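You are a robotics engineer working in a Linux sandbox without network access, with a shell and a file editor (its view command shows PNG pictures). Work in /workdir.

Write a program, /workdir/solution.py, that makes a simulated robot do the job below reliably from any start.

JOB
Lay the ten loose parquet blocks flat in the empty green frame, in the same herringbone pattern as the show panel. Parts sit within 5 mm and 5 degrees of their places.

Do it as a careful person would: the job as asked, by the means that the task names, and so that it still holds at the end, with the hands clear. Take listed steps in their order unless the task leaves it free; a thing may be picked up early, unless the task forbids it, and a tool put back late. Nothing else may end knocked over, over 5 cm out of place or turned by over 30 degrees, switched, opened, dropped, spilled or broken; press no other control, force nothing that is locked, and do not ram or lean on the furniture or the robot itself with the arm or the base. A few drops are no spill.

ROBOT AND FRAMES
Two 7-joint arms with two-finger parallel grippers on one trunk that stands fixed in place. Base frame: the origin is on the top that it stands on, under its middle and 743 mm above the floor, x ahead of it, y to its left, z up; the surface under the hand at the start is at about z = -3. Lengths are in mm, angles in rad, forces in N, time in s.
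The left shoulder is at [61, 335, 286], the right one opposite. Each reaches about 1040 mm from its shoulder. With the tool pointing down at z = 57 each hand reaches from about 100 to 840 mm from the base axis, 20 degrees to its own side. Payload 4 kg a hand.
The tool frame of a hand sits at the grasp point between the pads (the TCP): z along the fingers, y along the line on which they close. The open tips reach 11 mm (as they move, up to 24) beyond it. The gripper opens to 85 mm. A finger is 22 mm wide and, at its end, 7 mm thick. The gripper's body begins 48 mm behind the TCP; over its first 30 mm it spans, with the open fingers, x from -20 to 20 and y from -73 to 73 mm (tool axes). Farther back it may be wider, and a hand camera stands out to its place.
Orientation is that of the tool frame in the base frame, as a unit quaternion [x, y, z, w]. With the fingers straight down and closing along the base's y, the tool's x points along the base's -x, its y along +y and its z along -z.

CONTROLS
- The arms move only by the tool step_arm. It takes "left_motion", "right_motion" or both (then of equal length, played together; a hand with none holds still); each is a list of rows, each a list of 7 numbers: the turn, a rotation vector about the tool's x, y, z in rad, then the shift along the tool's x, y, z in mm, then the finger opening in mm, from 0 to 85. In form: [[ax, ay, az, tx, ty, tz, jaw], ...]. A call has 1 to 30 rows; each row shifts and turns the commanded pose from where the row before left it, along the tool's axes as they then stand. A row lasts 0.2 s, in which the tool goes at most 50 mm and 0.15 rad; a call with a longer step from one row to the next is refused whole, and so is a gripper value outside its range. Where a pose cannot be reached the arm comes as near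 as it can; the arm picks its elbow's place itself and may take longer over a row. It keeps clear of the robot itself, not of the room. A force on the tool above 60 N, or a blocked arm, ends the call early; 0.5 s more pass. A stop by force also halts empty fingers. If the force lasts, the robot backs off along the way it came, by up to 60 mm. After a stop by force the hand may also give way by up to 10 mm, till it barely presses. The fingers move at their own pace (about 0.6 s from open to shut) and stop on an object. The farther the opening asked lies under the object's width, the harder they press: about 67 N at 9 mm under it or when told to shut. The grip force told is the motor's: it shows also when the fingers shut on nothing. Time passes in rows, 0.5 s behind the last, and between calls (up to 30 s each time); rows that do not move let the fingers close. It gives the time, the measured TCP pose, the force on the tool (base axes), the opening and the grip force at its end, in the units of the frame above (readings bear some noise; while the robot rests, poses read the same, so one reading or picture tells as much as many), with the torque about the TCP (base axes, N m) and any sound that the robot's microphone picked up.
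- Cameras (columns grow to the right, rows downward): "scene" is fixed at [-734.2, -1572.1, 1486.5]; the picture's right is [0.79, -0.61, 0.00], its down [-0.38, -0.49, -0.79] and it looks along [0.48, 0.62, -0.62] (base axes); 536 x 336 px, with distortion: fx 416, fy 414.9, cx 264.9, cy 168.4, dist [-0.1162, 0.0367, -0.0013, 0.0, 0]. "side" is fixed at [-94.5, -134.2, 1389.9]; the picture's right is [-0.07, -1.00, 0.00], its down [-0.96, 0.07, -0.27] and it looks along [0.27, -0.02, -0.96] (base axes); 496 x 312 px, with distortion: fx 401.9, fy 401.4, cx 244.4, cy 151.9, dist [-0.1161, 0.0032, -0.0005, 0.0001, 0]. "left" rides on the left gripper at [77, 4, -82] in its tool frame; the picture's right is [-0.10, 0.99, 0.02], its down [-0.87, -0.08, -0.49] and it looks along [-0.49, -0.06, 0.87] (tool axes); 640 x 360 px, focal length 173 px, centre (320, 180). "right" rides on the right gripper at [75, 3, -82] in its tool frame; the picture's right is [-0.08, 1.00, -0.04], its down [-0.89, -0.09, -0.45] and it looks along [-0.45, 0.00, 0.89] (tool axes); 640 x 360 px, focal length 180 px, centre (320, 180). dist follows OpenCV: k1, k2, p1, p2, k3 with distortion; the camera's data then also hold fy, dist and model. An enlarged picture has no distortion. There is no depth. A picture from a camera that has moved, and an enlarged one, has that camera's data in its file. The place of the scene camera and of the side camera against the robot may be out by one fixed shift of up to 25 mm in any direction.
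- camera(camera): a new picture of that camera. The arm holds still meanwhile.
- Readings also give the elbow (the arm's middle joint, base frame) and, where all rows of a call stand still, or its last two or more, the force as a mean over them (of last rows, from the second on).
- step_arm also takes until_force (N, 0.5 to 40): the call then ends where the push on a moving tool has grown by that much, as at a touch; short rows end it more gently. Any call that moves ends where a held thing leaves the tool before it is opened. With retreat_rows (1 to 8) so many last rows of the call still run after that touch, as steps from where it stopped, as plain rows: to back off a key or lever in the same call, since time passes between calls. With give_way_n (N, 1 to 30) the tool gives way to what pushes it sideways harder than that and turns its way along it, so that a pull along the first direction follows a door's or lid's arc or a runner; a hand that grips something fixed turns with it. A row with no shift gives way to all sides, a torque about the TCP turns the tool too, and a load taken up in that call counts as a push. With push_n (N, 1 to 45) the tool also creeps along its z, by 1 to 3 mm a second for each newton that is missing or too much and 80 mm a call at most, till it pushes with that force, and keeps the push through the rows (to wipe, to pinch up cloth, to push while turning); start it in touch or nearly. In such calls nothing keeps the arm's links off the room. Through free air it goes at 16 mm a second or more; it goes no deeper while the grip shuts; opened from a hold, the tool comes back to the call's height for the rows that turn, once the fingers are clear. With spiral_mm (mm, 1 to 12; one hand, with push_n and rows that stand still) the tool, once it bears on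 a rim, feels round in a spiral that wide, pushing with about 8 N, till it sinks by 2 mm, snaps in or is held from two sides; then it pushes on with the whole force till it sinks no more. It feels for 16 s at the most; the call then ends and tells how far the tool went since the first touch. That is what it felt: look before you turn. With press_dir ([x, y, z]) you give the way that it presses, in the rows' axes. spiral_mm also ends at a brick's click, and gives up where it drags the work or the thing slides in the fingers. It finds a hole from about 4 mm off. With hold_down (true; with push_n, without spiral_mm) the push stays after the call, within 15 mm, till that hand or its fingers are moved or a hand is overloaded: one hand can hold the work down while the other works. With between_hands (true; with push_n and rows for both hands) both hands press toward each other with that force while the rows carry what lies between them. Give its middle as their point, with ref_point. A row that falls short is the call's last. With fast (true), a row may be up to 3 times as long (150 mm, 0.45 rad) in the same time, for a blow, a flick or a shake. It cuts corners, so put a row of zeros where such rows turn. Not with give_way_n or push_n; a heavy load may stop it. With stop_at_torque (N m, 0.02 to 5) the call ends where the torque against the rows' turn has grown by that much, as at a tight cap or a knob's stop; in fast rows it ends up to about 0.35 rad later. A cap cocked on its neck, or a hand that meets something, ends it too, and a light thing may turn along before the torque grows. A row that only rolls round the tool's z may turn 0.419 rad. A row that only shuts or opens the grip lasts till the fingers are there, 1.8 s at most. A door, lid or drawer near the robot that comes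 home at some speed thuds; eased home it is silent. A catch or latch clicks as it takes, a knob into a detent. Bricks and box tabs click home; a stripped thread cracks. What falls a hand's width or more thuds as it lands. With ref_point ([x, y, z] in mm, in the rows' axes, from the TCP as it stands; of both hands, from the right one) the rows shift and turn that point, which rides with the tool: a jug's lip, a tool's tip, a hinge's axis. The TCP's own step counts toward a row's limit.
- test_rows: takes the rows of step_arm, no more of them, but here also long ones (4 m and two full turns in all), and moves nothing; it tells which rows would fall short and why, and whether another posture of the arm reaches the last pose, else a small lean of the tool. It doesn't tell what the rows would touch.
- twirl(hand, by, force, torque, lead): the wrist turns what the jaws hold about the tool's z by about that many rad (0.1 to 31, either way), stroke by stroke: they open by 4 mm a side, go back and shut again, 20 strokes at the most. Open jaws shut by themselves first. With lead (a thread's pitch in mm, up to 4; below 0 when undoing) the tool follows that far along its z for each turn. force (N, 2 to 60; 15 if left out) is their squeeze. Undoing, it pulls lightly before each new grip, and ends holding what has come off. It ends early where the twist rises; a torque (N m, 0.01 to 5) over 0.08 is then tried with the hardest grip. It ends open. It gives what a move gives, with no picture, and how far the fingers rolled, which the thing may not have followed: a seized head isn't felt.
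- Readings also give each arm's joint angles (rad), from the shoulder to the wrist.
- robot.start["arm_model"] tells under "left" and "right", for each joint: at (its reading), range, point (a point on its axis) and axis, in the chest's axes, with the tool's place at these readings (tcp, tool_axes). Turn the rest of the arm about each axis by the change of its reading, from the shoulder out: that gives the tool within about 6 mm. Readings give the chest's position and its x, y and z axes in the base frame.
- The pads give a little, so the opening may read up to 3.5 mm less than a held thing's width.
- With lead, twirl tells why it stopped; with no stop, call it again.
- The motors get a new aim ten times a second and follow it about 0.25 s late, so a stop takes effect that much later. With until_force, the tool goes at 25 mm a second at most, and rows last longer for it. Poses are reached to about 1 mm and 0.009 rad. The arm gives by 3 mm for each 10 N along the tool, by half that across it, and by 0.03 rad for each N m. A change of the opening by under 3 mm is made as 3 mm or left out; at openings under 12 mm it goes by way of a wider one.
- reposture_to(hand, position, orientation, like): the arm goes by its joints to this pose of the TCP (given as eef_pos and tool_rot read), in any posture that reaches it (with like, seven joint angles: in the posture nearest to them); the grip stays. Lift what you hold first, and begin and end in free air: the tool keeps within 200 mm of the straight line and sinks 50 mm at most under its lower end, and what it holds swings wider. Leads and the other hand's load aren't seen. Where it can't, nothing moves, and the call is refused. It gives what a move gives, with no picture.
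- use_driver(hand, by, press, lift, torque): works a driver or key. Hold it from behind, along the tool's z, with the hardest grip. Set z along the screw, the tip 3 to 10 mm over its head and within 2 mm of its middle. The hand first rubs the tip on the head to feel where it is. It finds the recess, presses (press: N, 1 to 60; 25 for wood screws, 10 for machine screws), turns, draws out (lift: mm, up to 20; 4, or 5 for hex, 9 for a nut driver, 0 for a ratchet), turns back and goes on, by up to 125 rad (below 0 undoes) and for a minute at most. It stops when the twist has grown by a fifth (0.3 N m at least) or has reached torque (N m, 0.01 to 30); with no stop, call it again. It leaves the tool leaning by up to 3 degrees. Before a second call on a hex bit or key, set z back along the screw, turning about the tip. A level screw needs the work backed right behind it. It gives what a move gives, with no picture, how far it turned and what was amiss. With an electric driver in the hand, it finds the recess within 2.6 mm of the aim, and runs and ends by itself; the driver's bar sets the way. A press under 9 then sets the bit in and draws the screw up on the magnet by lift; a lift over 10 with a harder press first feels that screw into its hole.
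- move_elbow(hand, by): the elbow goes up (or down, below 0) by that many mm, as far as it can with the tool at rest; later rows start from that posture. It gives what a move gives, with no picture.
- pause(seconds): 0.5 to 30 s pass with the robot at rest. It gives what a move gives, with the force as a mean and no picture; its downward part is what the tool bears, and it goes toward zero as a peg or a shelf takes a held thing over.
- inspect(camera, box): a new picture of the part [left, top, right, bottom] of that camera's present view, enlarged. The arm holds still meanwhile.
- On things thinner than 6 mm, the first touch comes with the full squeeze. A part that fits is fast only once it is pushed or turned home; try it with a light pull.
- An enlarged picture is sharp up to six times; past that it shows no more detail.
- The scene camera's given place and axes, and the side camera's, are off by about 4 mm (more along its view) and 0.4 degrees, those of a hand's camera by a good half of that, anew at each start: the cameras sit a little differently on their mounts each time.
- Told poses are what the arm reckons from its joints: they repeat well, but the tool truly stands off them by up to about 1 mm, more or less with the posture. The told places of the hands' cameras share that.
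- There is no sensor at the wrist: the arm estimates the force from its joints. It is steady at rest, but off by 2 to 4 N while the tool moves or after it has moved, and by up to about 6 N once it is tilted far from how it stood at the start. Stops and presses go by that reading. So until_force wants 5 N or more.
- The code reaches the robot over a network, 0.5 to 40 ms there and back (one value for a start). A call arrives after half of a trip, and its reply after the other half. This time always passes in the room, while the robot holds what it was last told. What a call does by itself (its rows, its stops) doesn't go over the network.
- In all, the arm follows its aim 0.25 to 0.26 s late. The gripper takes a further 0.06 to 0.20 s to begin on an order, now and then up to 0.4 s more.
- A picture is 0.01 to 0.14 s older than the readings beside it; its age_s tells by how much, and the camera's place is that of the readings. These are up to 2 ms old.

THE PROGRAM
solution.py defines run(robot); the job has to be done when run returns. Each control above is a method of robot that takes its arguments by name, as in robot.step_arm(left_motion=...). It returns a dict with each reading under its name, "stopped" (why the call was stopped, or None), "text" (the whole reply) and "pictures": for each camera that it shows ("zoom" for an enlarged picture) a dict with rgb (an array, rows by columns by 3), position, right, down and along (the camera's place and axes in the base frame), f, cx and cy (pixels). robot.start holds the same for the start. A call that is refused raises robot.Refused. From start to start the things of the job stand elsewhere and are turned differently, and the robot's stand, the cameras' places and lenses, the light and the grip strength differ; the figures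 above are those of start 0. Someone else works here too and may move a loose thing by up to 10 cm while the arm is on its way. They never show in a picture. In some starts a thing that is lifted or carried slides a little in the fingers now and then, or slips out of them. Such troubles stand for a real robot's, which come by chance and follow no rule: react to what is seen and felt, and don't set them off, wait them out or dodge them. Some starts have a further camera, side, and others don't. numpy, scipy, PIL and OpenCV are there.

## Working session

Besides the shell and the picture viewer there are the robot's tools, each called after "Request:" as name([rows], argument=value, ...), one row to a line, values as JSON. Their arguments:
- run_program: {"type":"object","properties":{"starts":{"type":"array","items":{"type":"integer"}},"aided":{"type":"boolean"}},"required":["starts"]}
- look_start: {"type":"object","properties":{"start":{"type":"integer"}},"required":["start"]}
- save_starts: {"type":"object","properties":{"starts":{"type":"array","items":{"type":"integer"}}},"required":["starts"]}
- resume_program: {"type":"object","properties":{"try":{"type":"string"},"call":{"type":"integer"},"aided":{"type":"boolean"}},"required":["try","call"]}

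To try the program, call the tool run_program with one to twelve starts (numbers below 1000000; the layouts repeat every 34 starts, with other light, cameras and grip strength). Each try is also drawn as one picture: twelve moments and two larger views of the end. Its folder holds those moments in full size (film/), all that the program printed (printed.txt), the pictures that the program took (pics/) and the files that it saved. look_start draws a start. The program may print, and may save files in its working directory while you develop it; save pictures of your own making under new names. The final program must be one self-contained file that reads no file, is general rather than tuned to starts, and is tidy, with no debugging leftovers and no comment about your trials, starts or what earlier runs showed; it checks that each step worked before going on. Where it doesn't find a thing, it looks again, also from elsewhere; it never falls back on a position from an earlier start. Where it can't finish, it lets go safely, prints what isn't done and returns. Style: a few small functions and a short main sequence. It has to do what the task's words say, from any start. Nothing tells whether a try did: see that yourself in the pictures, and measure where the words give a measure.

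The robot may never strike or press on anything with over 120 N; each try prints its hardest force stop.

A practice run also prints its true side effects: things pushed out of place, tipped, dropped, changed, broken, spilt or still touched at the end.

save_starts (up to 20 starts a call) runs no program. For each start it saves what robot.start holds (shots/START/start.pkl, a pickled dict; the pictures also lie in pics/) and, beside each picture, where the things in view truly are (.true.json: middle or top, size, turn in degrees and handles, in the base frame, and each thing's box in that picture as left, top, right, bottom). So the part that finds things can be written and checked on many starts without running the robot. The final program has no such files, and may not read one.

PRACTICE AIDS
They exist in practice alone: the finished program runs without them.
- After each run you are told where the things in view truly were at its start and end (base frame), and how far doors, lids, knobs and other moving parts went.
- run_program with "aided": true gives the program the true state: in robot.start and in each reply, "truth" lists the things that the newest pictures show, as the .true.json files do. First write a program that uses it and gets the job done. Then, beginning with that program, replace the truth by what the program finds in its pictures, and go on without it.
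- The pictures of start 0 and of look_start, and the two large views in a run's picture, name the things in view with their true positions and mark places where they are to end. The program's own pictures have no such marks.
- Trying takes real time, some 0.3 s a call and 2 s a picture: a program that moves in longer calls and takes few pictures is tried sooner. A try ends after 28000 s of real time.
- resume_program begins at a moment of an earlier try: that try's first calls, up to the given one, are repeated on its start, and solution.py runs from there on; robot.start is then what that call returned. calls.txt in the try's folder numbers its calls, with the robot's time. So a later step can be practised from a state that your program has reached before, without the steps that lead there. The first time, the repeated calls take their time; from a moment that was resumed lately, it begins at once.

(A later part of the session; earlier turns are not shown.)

Request:
run_program(starts=[3400,6801,10203,13604,17005,20409,23810,27211,30613,34016,37421,40829])

```text
start 3400: the program ran to its end; ended at 448 s after 291 calls; force stops 0; side effects: none; picture: runs/019_start3400/film.png
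truly, at the start (base frame, mm): long smoked oak block middle [372.0, 160.0, 7.0], turned 90.0 degrees; long oak block middle [128.0, 152.0, 7.0], turned -39.0 degrees; long oak block middle [263.0, 181.0, 7.0], turned 72.0 degrees; short smoked oak block middle [182.0, -366.0, 7.0], turned 74.0 degrees; long oak block middle [598.0, 190.0, 7.0], turned 143.0 degrees; square smoked oak block middle [125.0, -532.0, 7.0], turned 175.0 degrees; square smoked oak block middle [499.0, -399.0, 7.0], turned -97.0 degrees; short smoked oak block middle [390.0, -381.0, 7.0], turned -38.0 degrees; long oak block middle [457.0, -266.0, 7.0], turned 103.0 degrees; long smoked oak block middle [391.0, -579.0, 7.0], turned -157.0 degrees; show panel middle [627.0, -177.0, 134.0], turned -93.0 degrees; parquet frame middle [287.0, -117.0, 9.0], turned -92.0 degrees; wax carton middle [672.0, 465.0, 55.0], turned -88.0 degrees
truly, at the end (base frame, mm): long smoked oak block middle [314.0, -3.0, 19.0], turned -2.0 degrees; long oak block middle [264.0, -92.0, 19.0], turned -92.0 degrees; long oak block middle [220.0, -45.0, 19.0], turned 88.0 degrees; short smoked oak block middle [238.0, -183.0, 19.0], turned -2.0 degrees; long oak block middle [354.0, -189.0, 19.0], turned 88.0 degrees; square smoked oak block middle [355.0, -95.0, 19.0], turned 178.0 degrees; square smoked oak block middle [217.0, -137.0, 19.0], turned -2.0 degrees; short smoked oak block middle [334.0, -49.0, 19.0], turned -2.0 degrees; long oak block middle [308.0, -139.0, 19.0], turned 88.0 degrees; long smoked oak block middle [260.0, -230.0, 19.0], turned -2.0 degrees; show panel middle [627.0, -177.0, 134.0], turned -93.0 degrees; parquet frame middle [287.0, -117.0, 9.0], turned -92.0 degrees
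All ten blocks are laid as the panel shows.

start 6801: the program ran to its end; ended at 434 s after 293 calls; force stops 0; side effects: none; picture: runs/019_start6801/film.png
truly, at the start (base frame, mm): long smoked oak block middle [535.0, -345.0, 9.0], turned -20.0 degrees; long oak block middle [201.0, -459.0, 9.0], turned 2.0 degrees; long oak block middle [613.0, 282.0, 9.0], turned 67.0 degrees; short smoked oak block middle [398.0, 284.0, 9.0], turned -129.0 degrees; long oak block middle [296.0, -373.0, 9.0], turned 16.0 degrees; square smoked oak block middle [212.0, -244.0, 9.0], turned 47.0 degrees; square smoked oak block middle [126.0, -223.0, 9.0], turned 147.0 degrees; short smoked oak block middle [379.0, -257.0, 9.0], turned 110.0 degrees; long oak block middle [56.0, 185.0, 9.0], turned 25.0 degrees; long smoked oak block middle [233.0, 308.0, 9.0], turned -105.0 degrees; show panel middle [627.0, -25.0, 139.0], turned -92.0 degrees; parquet frame middle [307.0, -16.0, 11.0], turned -93.0 degrees; glide carton middle [623.0, -612.0, 48.0], turned -141.0 degrees
truly, at the end (base frame, mm): long smoked oak block middle [274.0, -137.0, 22.0], turned -4.0 degrees; long oak block middle [329.0, -40.0, 22.0], turned 87.0 degrees; long oak block middle [378.0, -94.0, 22.0], turned 87.0 degrees; short smoked oak block middle [361.0, 57.0, 22.0], turned 177.0 degrees; long oak block middle [282.0, 12.0, 22.0], turned 87.0 degrees; square smoked oak block middle [230.0, -35.0, 22.0], turned -3.0 degrees; square smoked oak block middle [381.0, 7.0, 22.0], turned -4.0 degrees; short smoked oak block middle [252.0, -86.0, 22.0], turned 177.0 degrees; long oak block middle [236.0, 64.0, 22.0], turned -93.0 degrees; long smoked oak block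 middle [339.0, 108.0, 22.0], turned 177.0 degrees; parquet frame middle [307.0, -16.0, 11.0], turned -93.0 degrees; show panel middle [627.0, -25.0, 139.0], turned -92.0 degrees
All ten blocks are laid as the panel shows.

start 10203: the program ran to its end; ended at 693 s after 433 calls; force stops 0; side effects: none; picture: runs/019_start10203/film.png
truly, at the start (base frame, mm): long smoked oak block middle [186.0, 282.0, 3.0], turned -106.0 degrees; long oak block middle [115.0, -14.0, 3.0], turned 105.0 degrees; long oak block middle [733.0, -34.0, 3.0], turned 178.0 degrees; short smoked oak block middle [327.0, 241.0, 3.0], turned 121.0 degrees; long oak block middle [741.0, -100.0, 3.0], turned 179.0 degrees; square smoked oak block middle [200.0, 124.0, 3.0], turned 166.0 degrees; square smoked oak block middle [228.0, -221.0, 3.0], turned -30.0 degrees; short smoked oak block middle [225.0, 17.0, 3.0], turned -22.0 degrees; long oak block middle [781.0, -218.0, 3.0], turned 87.0 degrees; long smoked oak block middle [742.0, 98.0, 3.0], turned -93.0 degrees; show panel middle [472.0, -267.0, 132.0], turned 169.0 degrees; parquet frame middle [455.0, 7.0, 5.0], turned 173.0 degrees
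truly, at the end (base frame, mm): long smoked oak block middle [567.0, -29.0, 15.0], turned -97.0 degrees; long oak block middle [432.0, -12.0, 15.0], turned 173.0 degrees; long oak block middle [532.0, 68.0, 15.0], turned 173.0 degrees; short smoked oak block middle [394.0, 61.0, 15.0], turned 83.0 degrees; long oak block middle [482.0, 29.0, 15.0], turned 173.0 degrees; square smoked oak block middle [442.0, 79.0, 15.0], turned 83.0 degrees; square smoked oak block middle [472.0, -62.0, 15.0], turned -97.0 degrees; short smoked oak block middle [520.0, -45.0, 15.0], turned -97.0 degrees; long oak block middle [381.0, -54.0, 15.0], turned 173.0 degrees; long smoked oak block middle [346.0, 44.0, 15.0], turned -97.0 degrees; parquet frame middle [455.0, 7.0, 5.0], turned 173.0 degrees
Looking again: the pattern could not be read
Looking again: the pattern could not be read
Looking again: a block slipped out of the right hand
All ten blocks are laid as the panel shows.

start 13604: the program ran to its end; ended at 1526 s after 730 calls; force stops 0; side effects: none; picture: runs/019_start13604/film.png
truly, at the start (base frame, mm): long smoked oak block middle [244.0, 583.0, 5.0], turned 110.0 degrees; long oak block middle [4.0, 453.0, 5.0], turned 45.0 degrees; long oak block middle [142.0, 560.0, 5.0], turned -61.0 degrees; short smoked oak block middle [237.0, -39.0, 5.0], turned -96.0 degrees; long oak block middle [153.0, -118.0, 5.0], turned -82.0 degrees; square smoked oak block middle [355.0, 46.0, 5.0], turned -50.0 degrees; square smoked oak block middle [90.0, 100.0, 5.0], turned -73.0 degrees; short smoked oak block middle [550.0, -67.0, 5.0], turned -48.0 degrees; long oak block middle [385.0, 610.0, 5.0], turned -111.0 degrees; long smoked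 oak block middle [421.0, -104.0, 5.0], turned 82.0 degrees; show panel middle [579.0, 271.0, 133.0], turned -91.0 degrees; parquet frame middle [277.0, 254.0, 7.0], turned -84.0 degrees; wax carton middle [578.0, 884.0, 58.0], turned -80.0 degrees
truly, at the end (base frame, mm): long smoked oak block middle [265.0, 135.0, 17.0], turned 6.0 degrees; long oak block middle [355.0, 191.0, 17.0], turned -84.0 degrees; long oak block middle [302.0, 234.0, 17.0], turned 96.0 degrees; short smoked oak block middle [316.0, 331.0, 17.0], turned 6.0 degrees; long oak block middle [250.0, 276.0, 17.0], turned -84.0 degrees; square smoked oak block middle [208.0, 224.0, 17.0], turned 6.0 degrees; square smoked oak block middle [344.0, 287.0, 17.0], turned 6.0 degrees; short smoked oak block middle [236.0, 180.0, 17.0], turned -174.0 degrees; long oak block middle [198.0, 318.0, 17.0], turned 96.0 degrees; long smoked oak block middle [289.0, 376.0, 17.0], turned -174.0 degrees
Looking again: a block is not where it was
Looking again: a block slipped out of the right hand
Looking again: a block slipped out of the right hand
Looking again: a block slipped out of the left hand
All ten blocks are laid as the panel shows.

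start 17005: the program ran to its end; ended at 513 s after 327 calls; force stops 0; side effects: none; picture: runs/019_start17005/film.png
truly, at the start (base frame, mm): long smoked oak block middle [220.0, -65.0, 2.0], turned -154.0 degrees; long oak block middle [301.0, -211.0, 2.0], turned -17.0 degrees; long oak block middle [304.0, 448.0, 2.0], turned 69.0 degrees; short smoked oak block middle [139.0, 46.0, 2.0], turned 84.0 degrees; long oak block middle [545.0, 356.0, 2.0], turned 134.0 degrees; square smoked oak block middle [100.0, -116.0, 2.0], turned -178.0 degrees; square smoked oak block middle [341.0, -67.0, 2.0], turned -113.0 degrees; short smoked oak block middle [-57.0, 94.0, 2.0], turned 54.0 degrees; long oak block middle [650.0, 424.0, 2.0], turned -100.0 degrees; long smoked oak block middle [561.0, 547.0, 2.0], turned -122.0 degrees; show panel middle [601.0, -72.0, 132.0], turned -139.0 degrees; parquet frame middle [380.0, 180.0, 4.0], turned -139.0 degrees
truly, at the end (base frame, mm): long smoked oak block middle [489.0, 245.0, 14.0], turned -49.0 degrees; long oak block middle [387.0, 286.0, 14.0], turned 41.0 degrees; long oak block middle [378.0, 148.0, 14.0], turned 42.0 degrees; short smoked oak block middle [469.0, 193.0, 14.0], turned 131.0 degrees; long oak block middle [375.0, 78.0, 14.0], turned 41.0 degrees; square smoked oak block middle [313.0, 221.0, 14.0], turned -49.0 degrees; square smoked oak block middle [448.0, 144.0, 14.0], turned 131.0 degrees; short smoked oak block middle [293.0, 170.0, 14.0], turned -49.0 degrees; long oak block middle [382.0, 217.0, 14.0], turned -139.0 degrees; long smoked oak block middle [270.0, 118.0, 14.0], turned 131.0 degrees; show panel middle [601.0, -72.0, 132.0], turned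 -139.0 degrees
Looking again: a block slipped out of the right hand
All ten blocks are laid as the panel shows.

start 20409: the program ran to its end; ended at 1572 s after 791 calls; force stops 0; side effects: none; picture: runs/019_start20409/film.png
truly, at the start (base frame, mm): long smoked oak block middle [500.0, 301.0, 2.0], turned -174.0 degrees; long oak block middle [84.0, 155.0, 2.0], turned -179.0 degrees; long oak block middle [59.0, -209.0, 2.0], turned -2.0 degrees; short smoked oak block middle [196.0, 366.0, 2.0], turned 50.0 degrees; long oak block middle [404.0, 434.0, 2.0], turned 51.0 degrees; square smoked oak block middle [276.0, -318.0, 2.0], turned 63.0 degrees; square smoked oak block middle [194.0, -341.0, 2.0], turned 14.0 degrees; short smoked oak block middle [637.0, -234.0, 2.0], turned 158.0 degrees; long oak block middle [439.0, -189.0, 2.0], turned 5.0 degrees; long smoked oak block middle [392.0, -330.0, 2.0], turned -66.0 degrees; show panel middle [573.0, 46.0, 123.0], turned -85.0 degrees; parquet frame middle [315.0, 12.0, 4.0], turned -87.0 degrees
truly, at the end (base frame, mm): long smoked oak block middle [295.0, -111.0, 15.0], turned -177.0 degrees; long oak block middle [238.0, 83.0, 15.0], turned 93.0 degrees; long oak block middle [390.0, -56.0, 15.0], turned 93.0 degrees; short smoked oak block middle [268.0, -62.0, 15.0], turned 3.0 degrees; long oak block middle [288.0, 37.0, 15.0], turned 93.0 degrees; square smoked oak block middle [242.0, -14.0, 15.0], turned -177.0 degrees; square smoked oak block middle [386.0, 42.0, 15.0], turned -177.0 degrees; short smoked oak block middle [360.0, 89.0, 15.0], turned -177.0 degrees; long oak block middle [339.0, -9.0, 15.0], turned 93.0 degrees; long smoked oak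 block middle [334.0, 137.0, 15.0], turned 3.0 degrees; parquet frame middle [315.0, 12.0, 4.0], turned -87.0 degrees; show panel middle [573.0, 46.0, 123.0], turned -85.0 degrees
Looking again: a block slipped out of the right hand
Looking again: the right arm was stopped: stopped (right hand): the held thing left the tool; the commanded pose is now the measured one
Looking again: a block slipped out of the right hand
Looking again: a block slipped out of the left hand
Looking again: something is in the way of a block
Looking again: a block slipped out of the left hand
Looking again: a block slipped out of the left hand
Looking again: a block slipped out of the left hand
Not done: 9 of the ten blocks are laid, and the pattern is not confirmed.

start 23810: the program ran to its end; ended at 524 s after 318 calls; force stops 0; side effects: none; picture: runs/019_start23810/film.png
truly, at the start (base frame, mm): long smoked oak block middle [427.0, 483.0, 3.0], turned -146.0 degrees; long oak block middle [547.0, 105.0, 3.0], turned 50.0 degrees; long oak block middle [546.0, 257.0, 3.0], turned -166.0 degrees; short smoked oak block middle [52.0, 154.0, 3.0], turned 108.0 degrees; long oak block middle [167.0, -118.0, 3.0], turned 38.0 degrees; square smoked oak block middle [151.0, -7.0, 3.0], turned -73.0 degrees; square smoked oak block middle [317.0, -109.0, 3.0], turned -52.0 degrees; short smoked oak block middle [757.0, 192.0, 3.0], turned -5.0 degrees; long oak block middle [199.0, -297.0, 3.0], turned 47.0 degrees; long smoked oak block middle [-33.0, -138.0, 3.0], turned -152.0 degrees; show panel middle [531.0, -148.0, 132.0], turned -137.0 degrees; parquet frame middle [321.0, 116.0, 5.0], turned -139.0 degrees
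truly, at the end (base frame, mm): long smoked oak block middle [427.0, 178.0, 15.0], turned 131.0 degrees; long oak block middle [315.0, 18.0, 15.0], turned 42.0 degrees; long oak block middle [323.0, 152.0, 15.0], turned -139.0 degrees; short smoked oak block middle [406.0, 130.0, 15.0], turned 131.0 degrees; long oak block middle [328.0, 218.0, 15.0], turned 41.0 degrees; square smoked oak block middle [256.0, 156.0, 15.0], turned -49.0 degrees; square smoked oak block middle [386.0, 80.0, 15.0], turned 131.0 degrees; short smoked oak block middle [236.0, 107.0, 15.0], turned -49.0 degrees; long oak block middle [319.0, 85.0, 15.0], turned 41.0 degrees; long smoked oak block middle [215.0, 57.0, 15.0], turned -49.0 degrees; show panel middle [531.0, -148.0, 132.0], turned -137.0 degrees
Looking again: no clear way was found for the right arm
All ten blocks are laid as the panel shows.

start 27211: the program ran to its end; ended at 455 s after 290 calls; force stops 0; side effects: none; picture: runs/019_start27211/film.png
truly, at the start (base frame, mm): long smoked oak block middle [352.0, -276.0, 6.0], turned -154.0 degrees; long oak block middle [333.0, 343.0, 6.0], turned 75.0 degrees; long oak block middle [84.0, 121.0, 6.0], turned -86.0 degrees; short smoked oak block middle [499.0, -175.0, 6.0], turned 99.0 degrees; long oak block middle [490.0, 372.0, 6.0], turned -152.0 degrees; square smoked oak block middle [632.0, -233.0, 6.0], turned -91.0 degrees; square smoked oak block middle [171.0, -364.0, 6.0], turned -96.0 degrees; short smoked oak block middle [106.0, -59.0, 6.0], turned -84.0 degrees; long oak block middle [518.0, -364.0, 6.0], turned 11.0 degrees; long smoked oak block middle [206.0, 366.0, 6.0], turned 99.0 degrees; show panel middle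 [668.0, 44.0, 134.0], turned -87.0 degrees; parquet frame middle [357.0, 35.0, 8.0], turned -82.0 degrees
truly, at the end (base frame, mm): long smoked oak block middle [362.0, 153.0, 18.0], turned -172.0 degrees; long oak block middle [434.0, -23.0, 18.0], turned 99.0 degrees; long oak block middle [329.0, 56.0, 18.0], turned -82.0 degrees; short smoked oak block middle [391.0, 111.0, 18.0], turned -172.0 degrees; long oak block middle [277.0, 94.0, 18.0], turned 98.0 degrees; square smoked oak block middle [290.0, 3.0, 18.0], turned 8.0 degrees; square smoked oak block middle [421.0, 69.0, 18.0], turned -172.0 degrees; short smoked oak block middle [320.0, -38.0, 18.0], turned 8.0 degrees; long oak block middle [381.0, 17.0, 18.0], turned 98.0 degrees; long smoked oak block middle [349.0, -81.0, 18.0], turned 8.0 degrees; parquet frame middle [356.0, 35.0, 8.0], turned -82.0 degrees; show panel middle [668.0, 44.0, 134.0], turned -87.0 degrees
All ten blocks are laid as the panel shows.

start 30613: the program ran to its end; ended at 514 s after 320 calls; force stops 0; side effects: none; picture: runs/019_start30613/film.png
truly, at the start (base frame, mm): long smoked oak block middle [83.0, 140.0, 5.0], turned -81.0 degrees; long oak block middle [251.0, 395.0, 5.0], turned -78.0 degrees; long oak block middle [378.0, -423.0, 5.0], turned -139.0 degrees; short smoked oak block middle [84.0, -195.0, 5.0], turned -64.0 degrees; long oak block middle [620.0, -284.0, 5.0], turned -97.0 degrees; square smoked oak block middle [187.0, -323.0, 5.0], turned 138.0 degrees; square smoked oak block middle [512.0, -171.0, 5.0], turned 144.0 degrees; short smoked oak block middle [331.0, -214.0, 5.0], turned -83.0 degrees; long oak block middle [473.0, 240.0, 5.0],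 turned -99.0 degrees; long smoked oak block middle [356.0, 451.0, 5.0], turned -164.0 degrees; show panel middle [652.0, 103.0, 132.0], turned -83.0 degrees; glide carton middle [701.0, -503.0, 41.0], turned -54.0 degrees; parquet frame middle [312.0, 44.0, 7.0], turned -84.0 degrees
truly, at the end (base frame, mm): long smoked oak block middle [322.0, 168.0, 17.0], turned -174.0 degrees; long oak block middle [337.0, 25.0, 17.0], turned 96.0 degrees; long oak block middle [284.0, 67.0, 17.0], turned -84.0 degrees; short smoked oak block middle [271.0, -31.0, 17.0], turned 6.0 degrees; long oak block middle [231.0, 110.0, 17.0], turned -84.0 degrees; square smoked oak block middle [380.0, 78.0, 17.0], turned -174.0 degrees; square smoked oak block middle [241.0, 14.0, 17.0], turned -174.0 degrees; short smoked oak block middle [353.0, 123.0, 17.0], turned 6.0 degrees; long oak block middle [391.0, -20.0, 17.0], turned -84.0 degrees; long smoked oak block middle [300.0, -78.0, 17.0], turned -174.0 degrees
Looking again: a block is not where it was
All ten blocks are laid as the panel shows.

start 34016: the program ran to its end; ended at 1669 s after 715 calls; force stops 0; side effects: none; picture: runs/019_start34016/film.png
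truly, at the start (base frame, mm): long smoked oak block middle [183.0, -219.0, 5.0], turned 120.0 degrees; long oak block middle [776.0, 83.0, 5.0], turned -161.0 degrees; long oak block middle [210.0, 50.0, 5.0], turned -3.0 degrees; short smoked oak block middle [351.0, 214.0, 5.0], turned 50.0 degrees; long oak block middle [729.0, 246.0, 5.0], turned 20.0 degrees; square smoked oak block middle [113.0, 159.0, 5.0], turned 9.0 degrees; square smoked oak block middle [92.0, 17.0, 5.0], turned -22.0 degrees; short smoked oak block middle [651.0, -284.0, 5.0], turned 80.0 degrees; long oak block middle [195.0, -34.0, 5.0], turned 174.0 degrees; long smoked oak block middle [769.0, -37.0, 5.0], turned 136.0 degrees; show panel middle [440.0, -251.0, 121.0], turned 176.0 degrees; parquet frame middle [480.0, -14.0, 7.0], turned 177.0 degrees
truly, at the end (base frame, mm): long smoked oak block middle [183.0, -219.0, 5.0], turned 120.0 degrees; long oak block middle [776.0, 83.0, 5.0], turned -161.0 degrees; long oak block middle [553.0, 52.0, 17.0], turned -3.0 degrees; short smoked oak block middle [548.0, -62.0, 17.0], turned 87.0 degrees; long oak block middle [729.0, 246.0, 5.0], turned 20.0 degrees; square smoked oak block middle [459.0, 56.0, 17.0], turned 87.0 degrees; square smoked oak block middle [92.0, 17.0, 5.0], turned -22.0 degrees; short smoked oak block middle [642.0, -335.0, 5.0], turned 79.0 degrees; long oak block middle [506.0, 9.0, 17.0], turned 177.0 degrees; long smoked oak block middle [595.0, -43.0, 17.0], turned 87.0 degrees; glide carton middle [-129.0, -352.0, 23.0], turned 13.0 degrees
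Looking again: no clear way was found for the right arm
Looking again: no block of the kind that comes next is seen
Looking again: no clear way was found for the left arm
Looking again: no clear way was found for the right arm
Looking again: no clear way was found for the right arm
Looking again: the left arm refused: it found no way there; nothing moved
Looking again: no clear way was found for the left arm
Looking again: no clear way was found for the left arm
Looking again: the left arm refused: it found no way there; nothing moved
Looking again: the left arm refused: it found no way there; nothing moved
Looking again: no clear way was found for the left arm
Looking again: no clear way was found for the right arm
Looking again: no clear way was found for the left arm
Looking again: no clear way was found for the left arm
Looking again: no clear way was found for the right arm
Looking again: no block of the kind that comes next is seen
Looking again: no clear way was found for the left arm
Looking again: the left arm refused: it found no way there; nothing moved
Looking again: the left arm refused: it found no way there; nothing moved
Looking again: no clear way was found for the left arm
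Looking again: the left arm refused: it found no way there; nothing moved
Not done: 5 of the ten blocks are laid, and the pattern is not confirmed.

start 37421: the program ran to its end; ended at 1182 s after 598 calls; force stops 0; side effects: none; picture: runs/019_start37421/film.png
truly, at the start (base frame, mm): long smoked oak block middle [147.0, -139.0, 10.0], turned 79.0 degrees; long oak block middle [152.0, 466.0, 10.0], turned 92.0 degrees; long oak block middle [619.0, 11.0, 10.0], turned 171.0 degrees; short smoked oak block middle [405.0, -70.0, 10.0], turned 127.0 degrees; long oak block middle [454.0, 546.0, 10.0], turned -111.0 degrees; square smoked oak block middle [257.0, -94.0, 10.0], turned 74.0 degrees; square smoked oak block middle [93.0, 56.0, 10.0], turned -123.0 degrees; short smoked oak block middle [255.0, 46.0, 10.0], turned -93.0 degrees; long oak block middle [670.0, 492.0, 10.0], turned -72.0 degrees; long smoked oak block middle [335.0, 598.0, 10.0], turned -4.0 degrees; parquet frame middle [394.0, 293.0, 12.0], turned -95.0 degrees; show panel middle [687.0, 216.0, 128.0], turned -98.0 degrees; wax carton middle [753.0, 844.0, 60.0], turned -90.0 degrees
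truly, at the end (base frame, mm): long smoked oak block middle [361.0, 180.0, 22.0], turned -5.0 degrees; long oak block middle [415.0, 269.0, 22.0], turned 86.0 degrees; long oak block middle [458.0, 219.0, 22.0], turned -95.0 degrees; short smoked oak block middle [446.0, 360.0, 22.0], turned 175.0 degrees; long oak block middle [330.0, 369.0, 22.0], turned -95.0 degrees; square smoked oak block middle [322.0, 277.0, 22.0], turned -5.0 degrees; square smoked oak block middle [466.0, 312.0, 22.0], turned 176.0 degrees; short smoked oak block middle [341.0, 229.0, 22.0], turned 175.0 degrees; long oak block middle [372.0, 319.0, 22.0], turned -95.0 degrees; long smoked oak block middle [427.0, 408.0, 22.0], turned -5.0 degrees
Looking again: a block slipped out of the left hand
Looking again: a block slipped out of the right hand
All ten blocks are laid as the panel shows.

start 40829: the program ran to its end; ended at 657 s after 392 calls; force stops 0; side effects: none; picture: runs/019_start40829/film.png
truly, at the start (base frame, mm): long smoked oak block middle [369.0, -295.0, 5.0], turned -102.0 degrees; long oak block middle [170.0, 357.0, 5.0], turned 78.0 degrees; long oak block middle [468.0, 90.0, 5.0], turned 97.0 degrees; short smoked oak block middle [38.0, -189.0, 5.0], turned -50.0 degrees; long oak block middle [316.0, 300.0, 5.0], turned -116.0 degrees; square smoked oak block middle [207.0, -257.0, 5.0], turned -49.0 degrees; square smoked oak block middle [430.0, -356.0, 5.0], turned 4.0 degrees; short smoked oak block middle [277.0, -425.0, 5.0], turned 111.0 degrees; long oak block middle [557.0, 248.0, 5.0], turned -179.0 degrees; long smoked oak block middle [535.0, -325.0, 5.0], turned -99.0 degrees; show panel middle [626.0, -23.0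, 138.0], turned -91.0 degrees; parquet frame middle [291.0, -16.0, 7.0], turned -91.0 degrees; wax carton middle [668.0, 572.0, 50.0], turned -87.0 degrees
truly, at the end (base frame, mm): long smoked oak block middle [318.0, 111.0, 18.0], turned -1.0 degrees; long oak block middle [315.0, -40.0, 18.0], turned -91.0 degrees; long oak block middle [365.0, -93.0, 18.0], turned 89.0 degrees; short smoked oak block middle [342.0, 61.0, 18.0], turned -1.0 degrees; long oak block middle [216.0, 62.0, 18.0], turned -91.0 degrees; square smoked oak block middle [366.0, 10.0, 18.0], turned -1.0 degrees; square smoked oak block middle [214.0, -38.0, 18.0], turned -1.0 degrees; short smoked oak block middle [238.0, -89.0, 18.0], turned 179.0 degrees; long oak block middle [265.0, 11.0, 18.0], turned 89.0 degrees; long smoked oak block middle [263.0, -142.0, 18.0], turned -1.0 degrees; show panel middle [626.0, -23.0, 138.0], turned -91.0 degrees; parquet frame middle [291.0, -16.0, 7.0], turned -91.0 degrees
Looking again: a block slipped out of the right hand
Looking again: a block slipped out of the right hand
All ten blocks are laid as the panel shows.
```

```bash
cd /workdir && ls && wc -l src/*.py
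```

```text
__pycache__
b_frame.py
b_held.py
b_stray.py
b_view.bak
build.sh
dv.py
e1.py
e2.py
e3.py
e4.py
e5.py
e6.py
e7.py
ed.py
ev.py
exp_calib.py
final_v2.py
frame.pkl
grain.pkl
held.pkl
held2.pkl
held3.pkl
kin.py
lg.py
m017.txt
meas.py
mk_stray.py
mont.py
o0.txt
o1.txt
o2.txt
o3.txt
pan.pkl
pics
res.py
runs
shots
sm.sh
solution.py
src
start0
stray.pkl
t1.py
t10.py
t11.py
t12.py
t13.py
t14.py
t15.py
t16.py
t17.py
t18.py
t19.py
t19b.py
t2.py
t20.py
t21.py
t22.py
t23.py
t24.py
t25.py
t26.py
t27.py
t27b.py
t28.py
t29.py
t3.py
t30.py
t31.py
t32.py
t33.py
t4.py
t40.py
t41.py
t42.py
t43.py
t44.py
t45.py
t46.py
t47.py
t48.py
t49.py
t5.py
t50.py
t51.py
t52.py
t53.py
t54.py
t55.py
t56.py
t57.py
t6.py
t7.py
t8.py
t9.py
tmp.pkl
tr.py
truths.txt
v
var1.py
  144 src/a_head.py
  388 src/b_view.py
  199 src/c_arm.py
  206 src/d_site.py
  209 src/e_plan.py
  367 src/f_work.py
   52 src/z_dev.py
 1565 total
```

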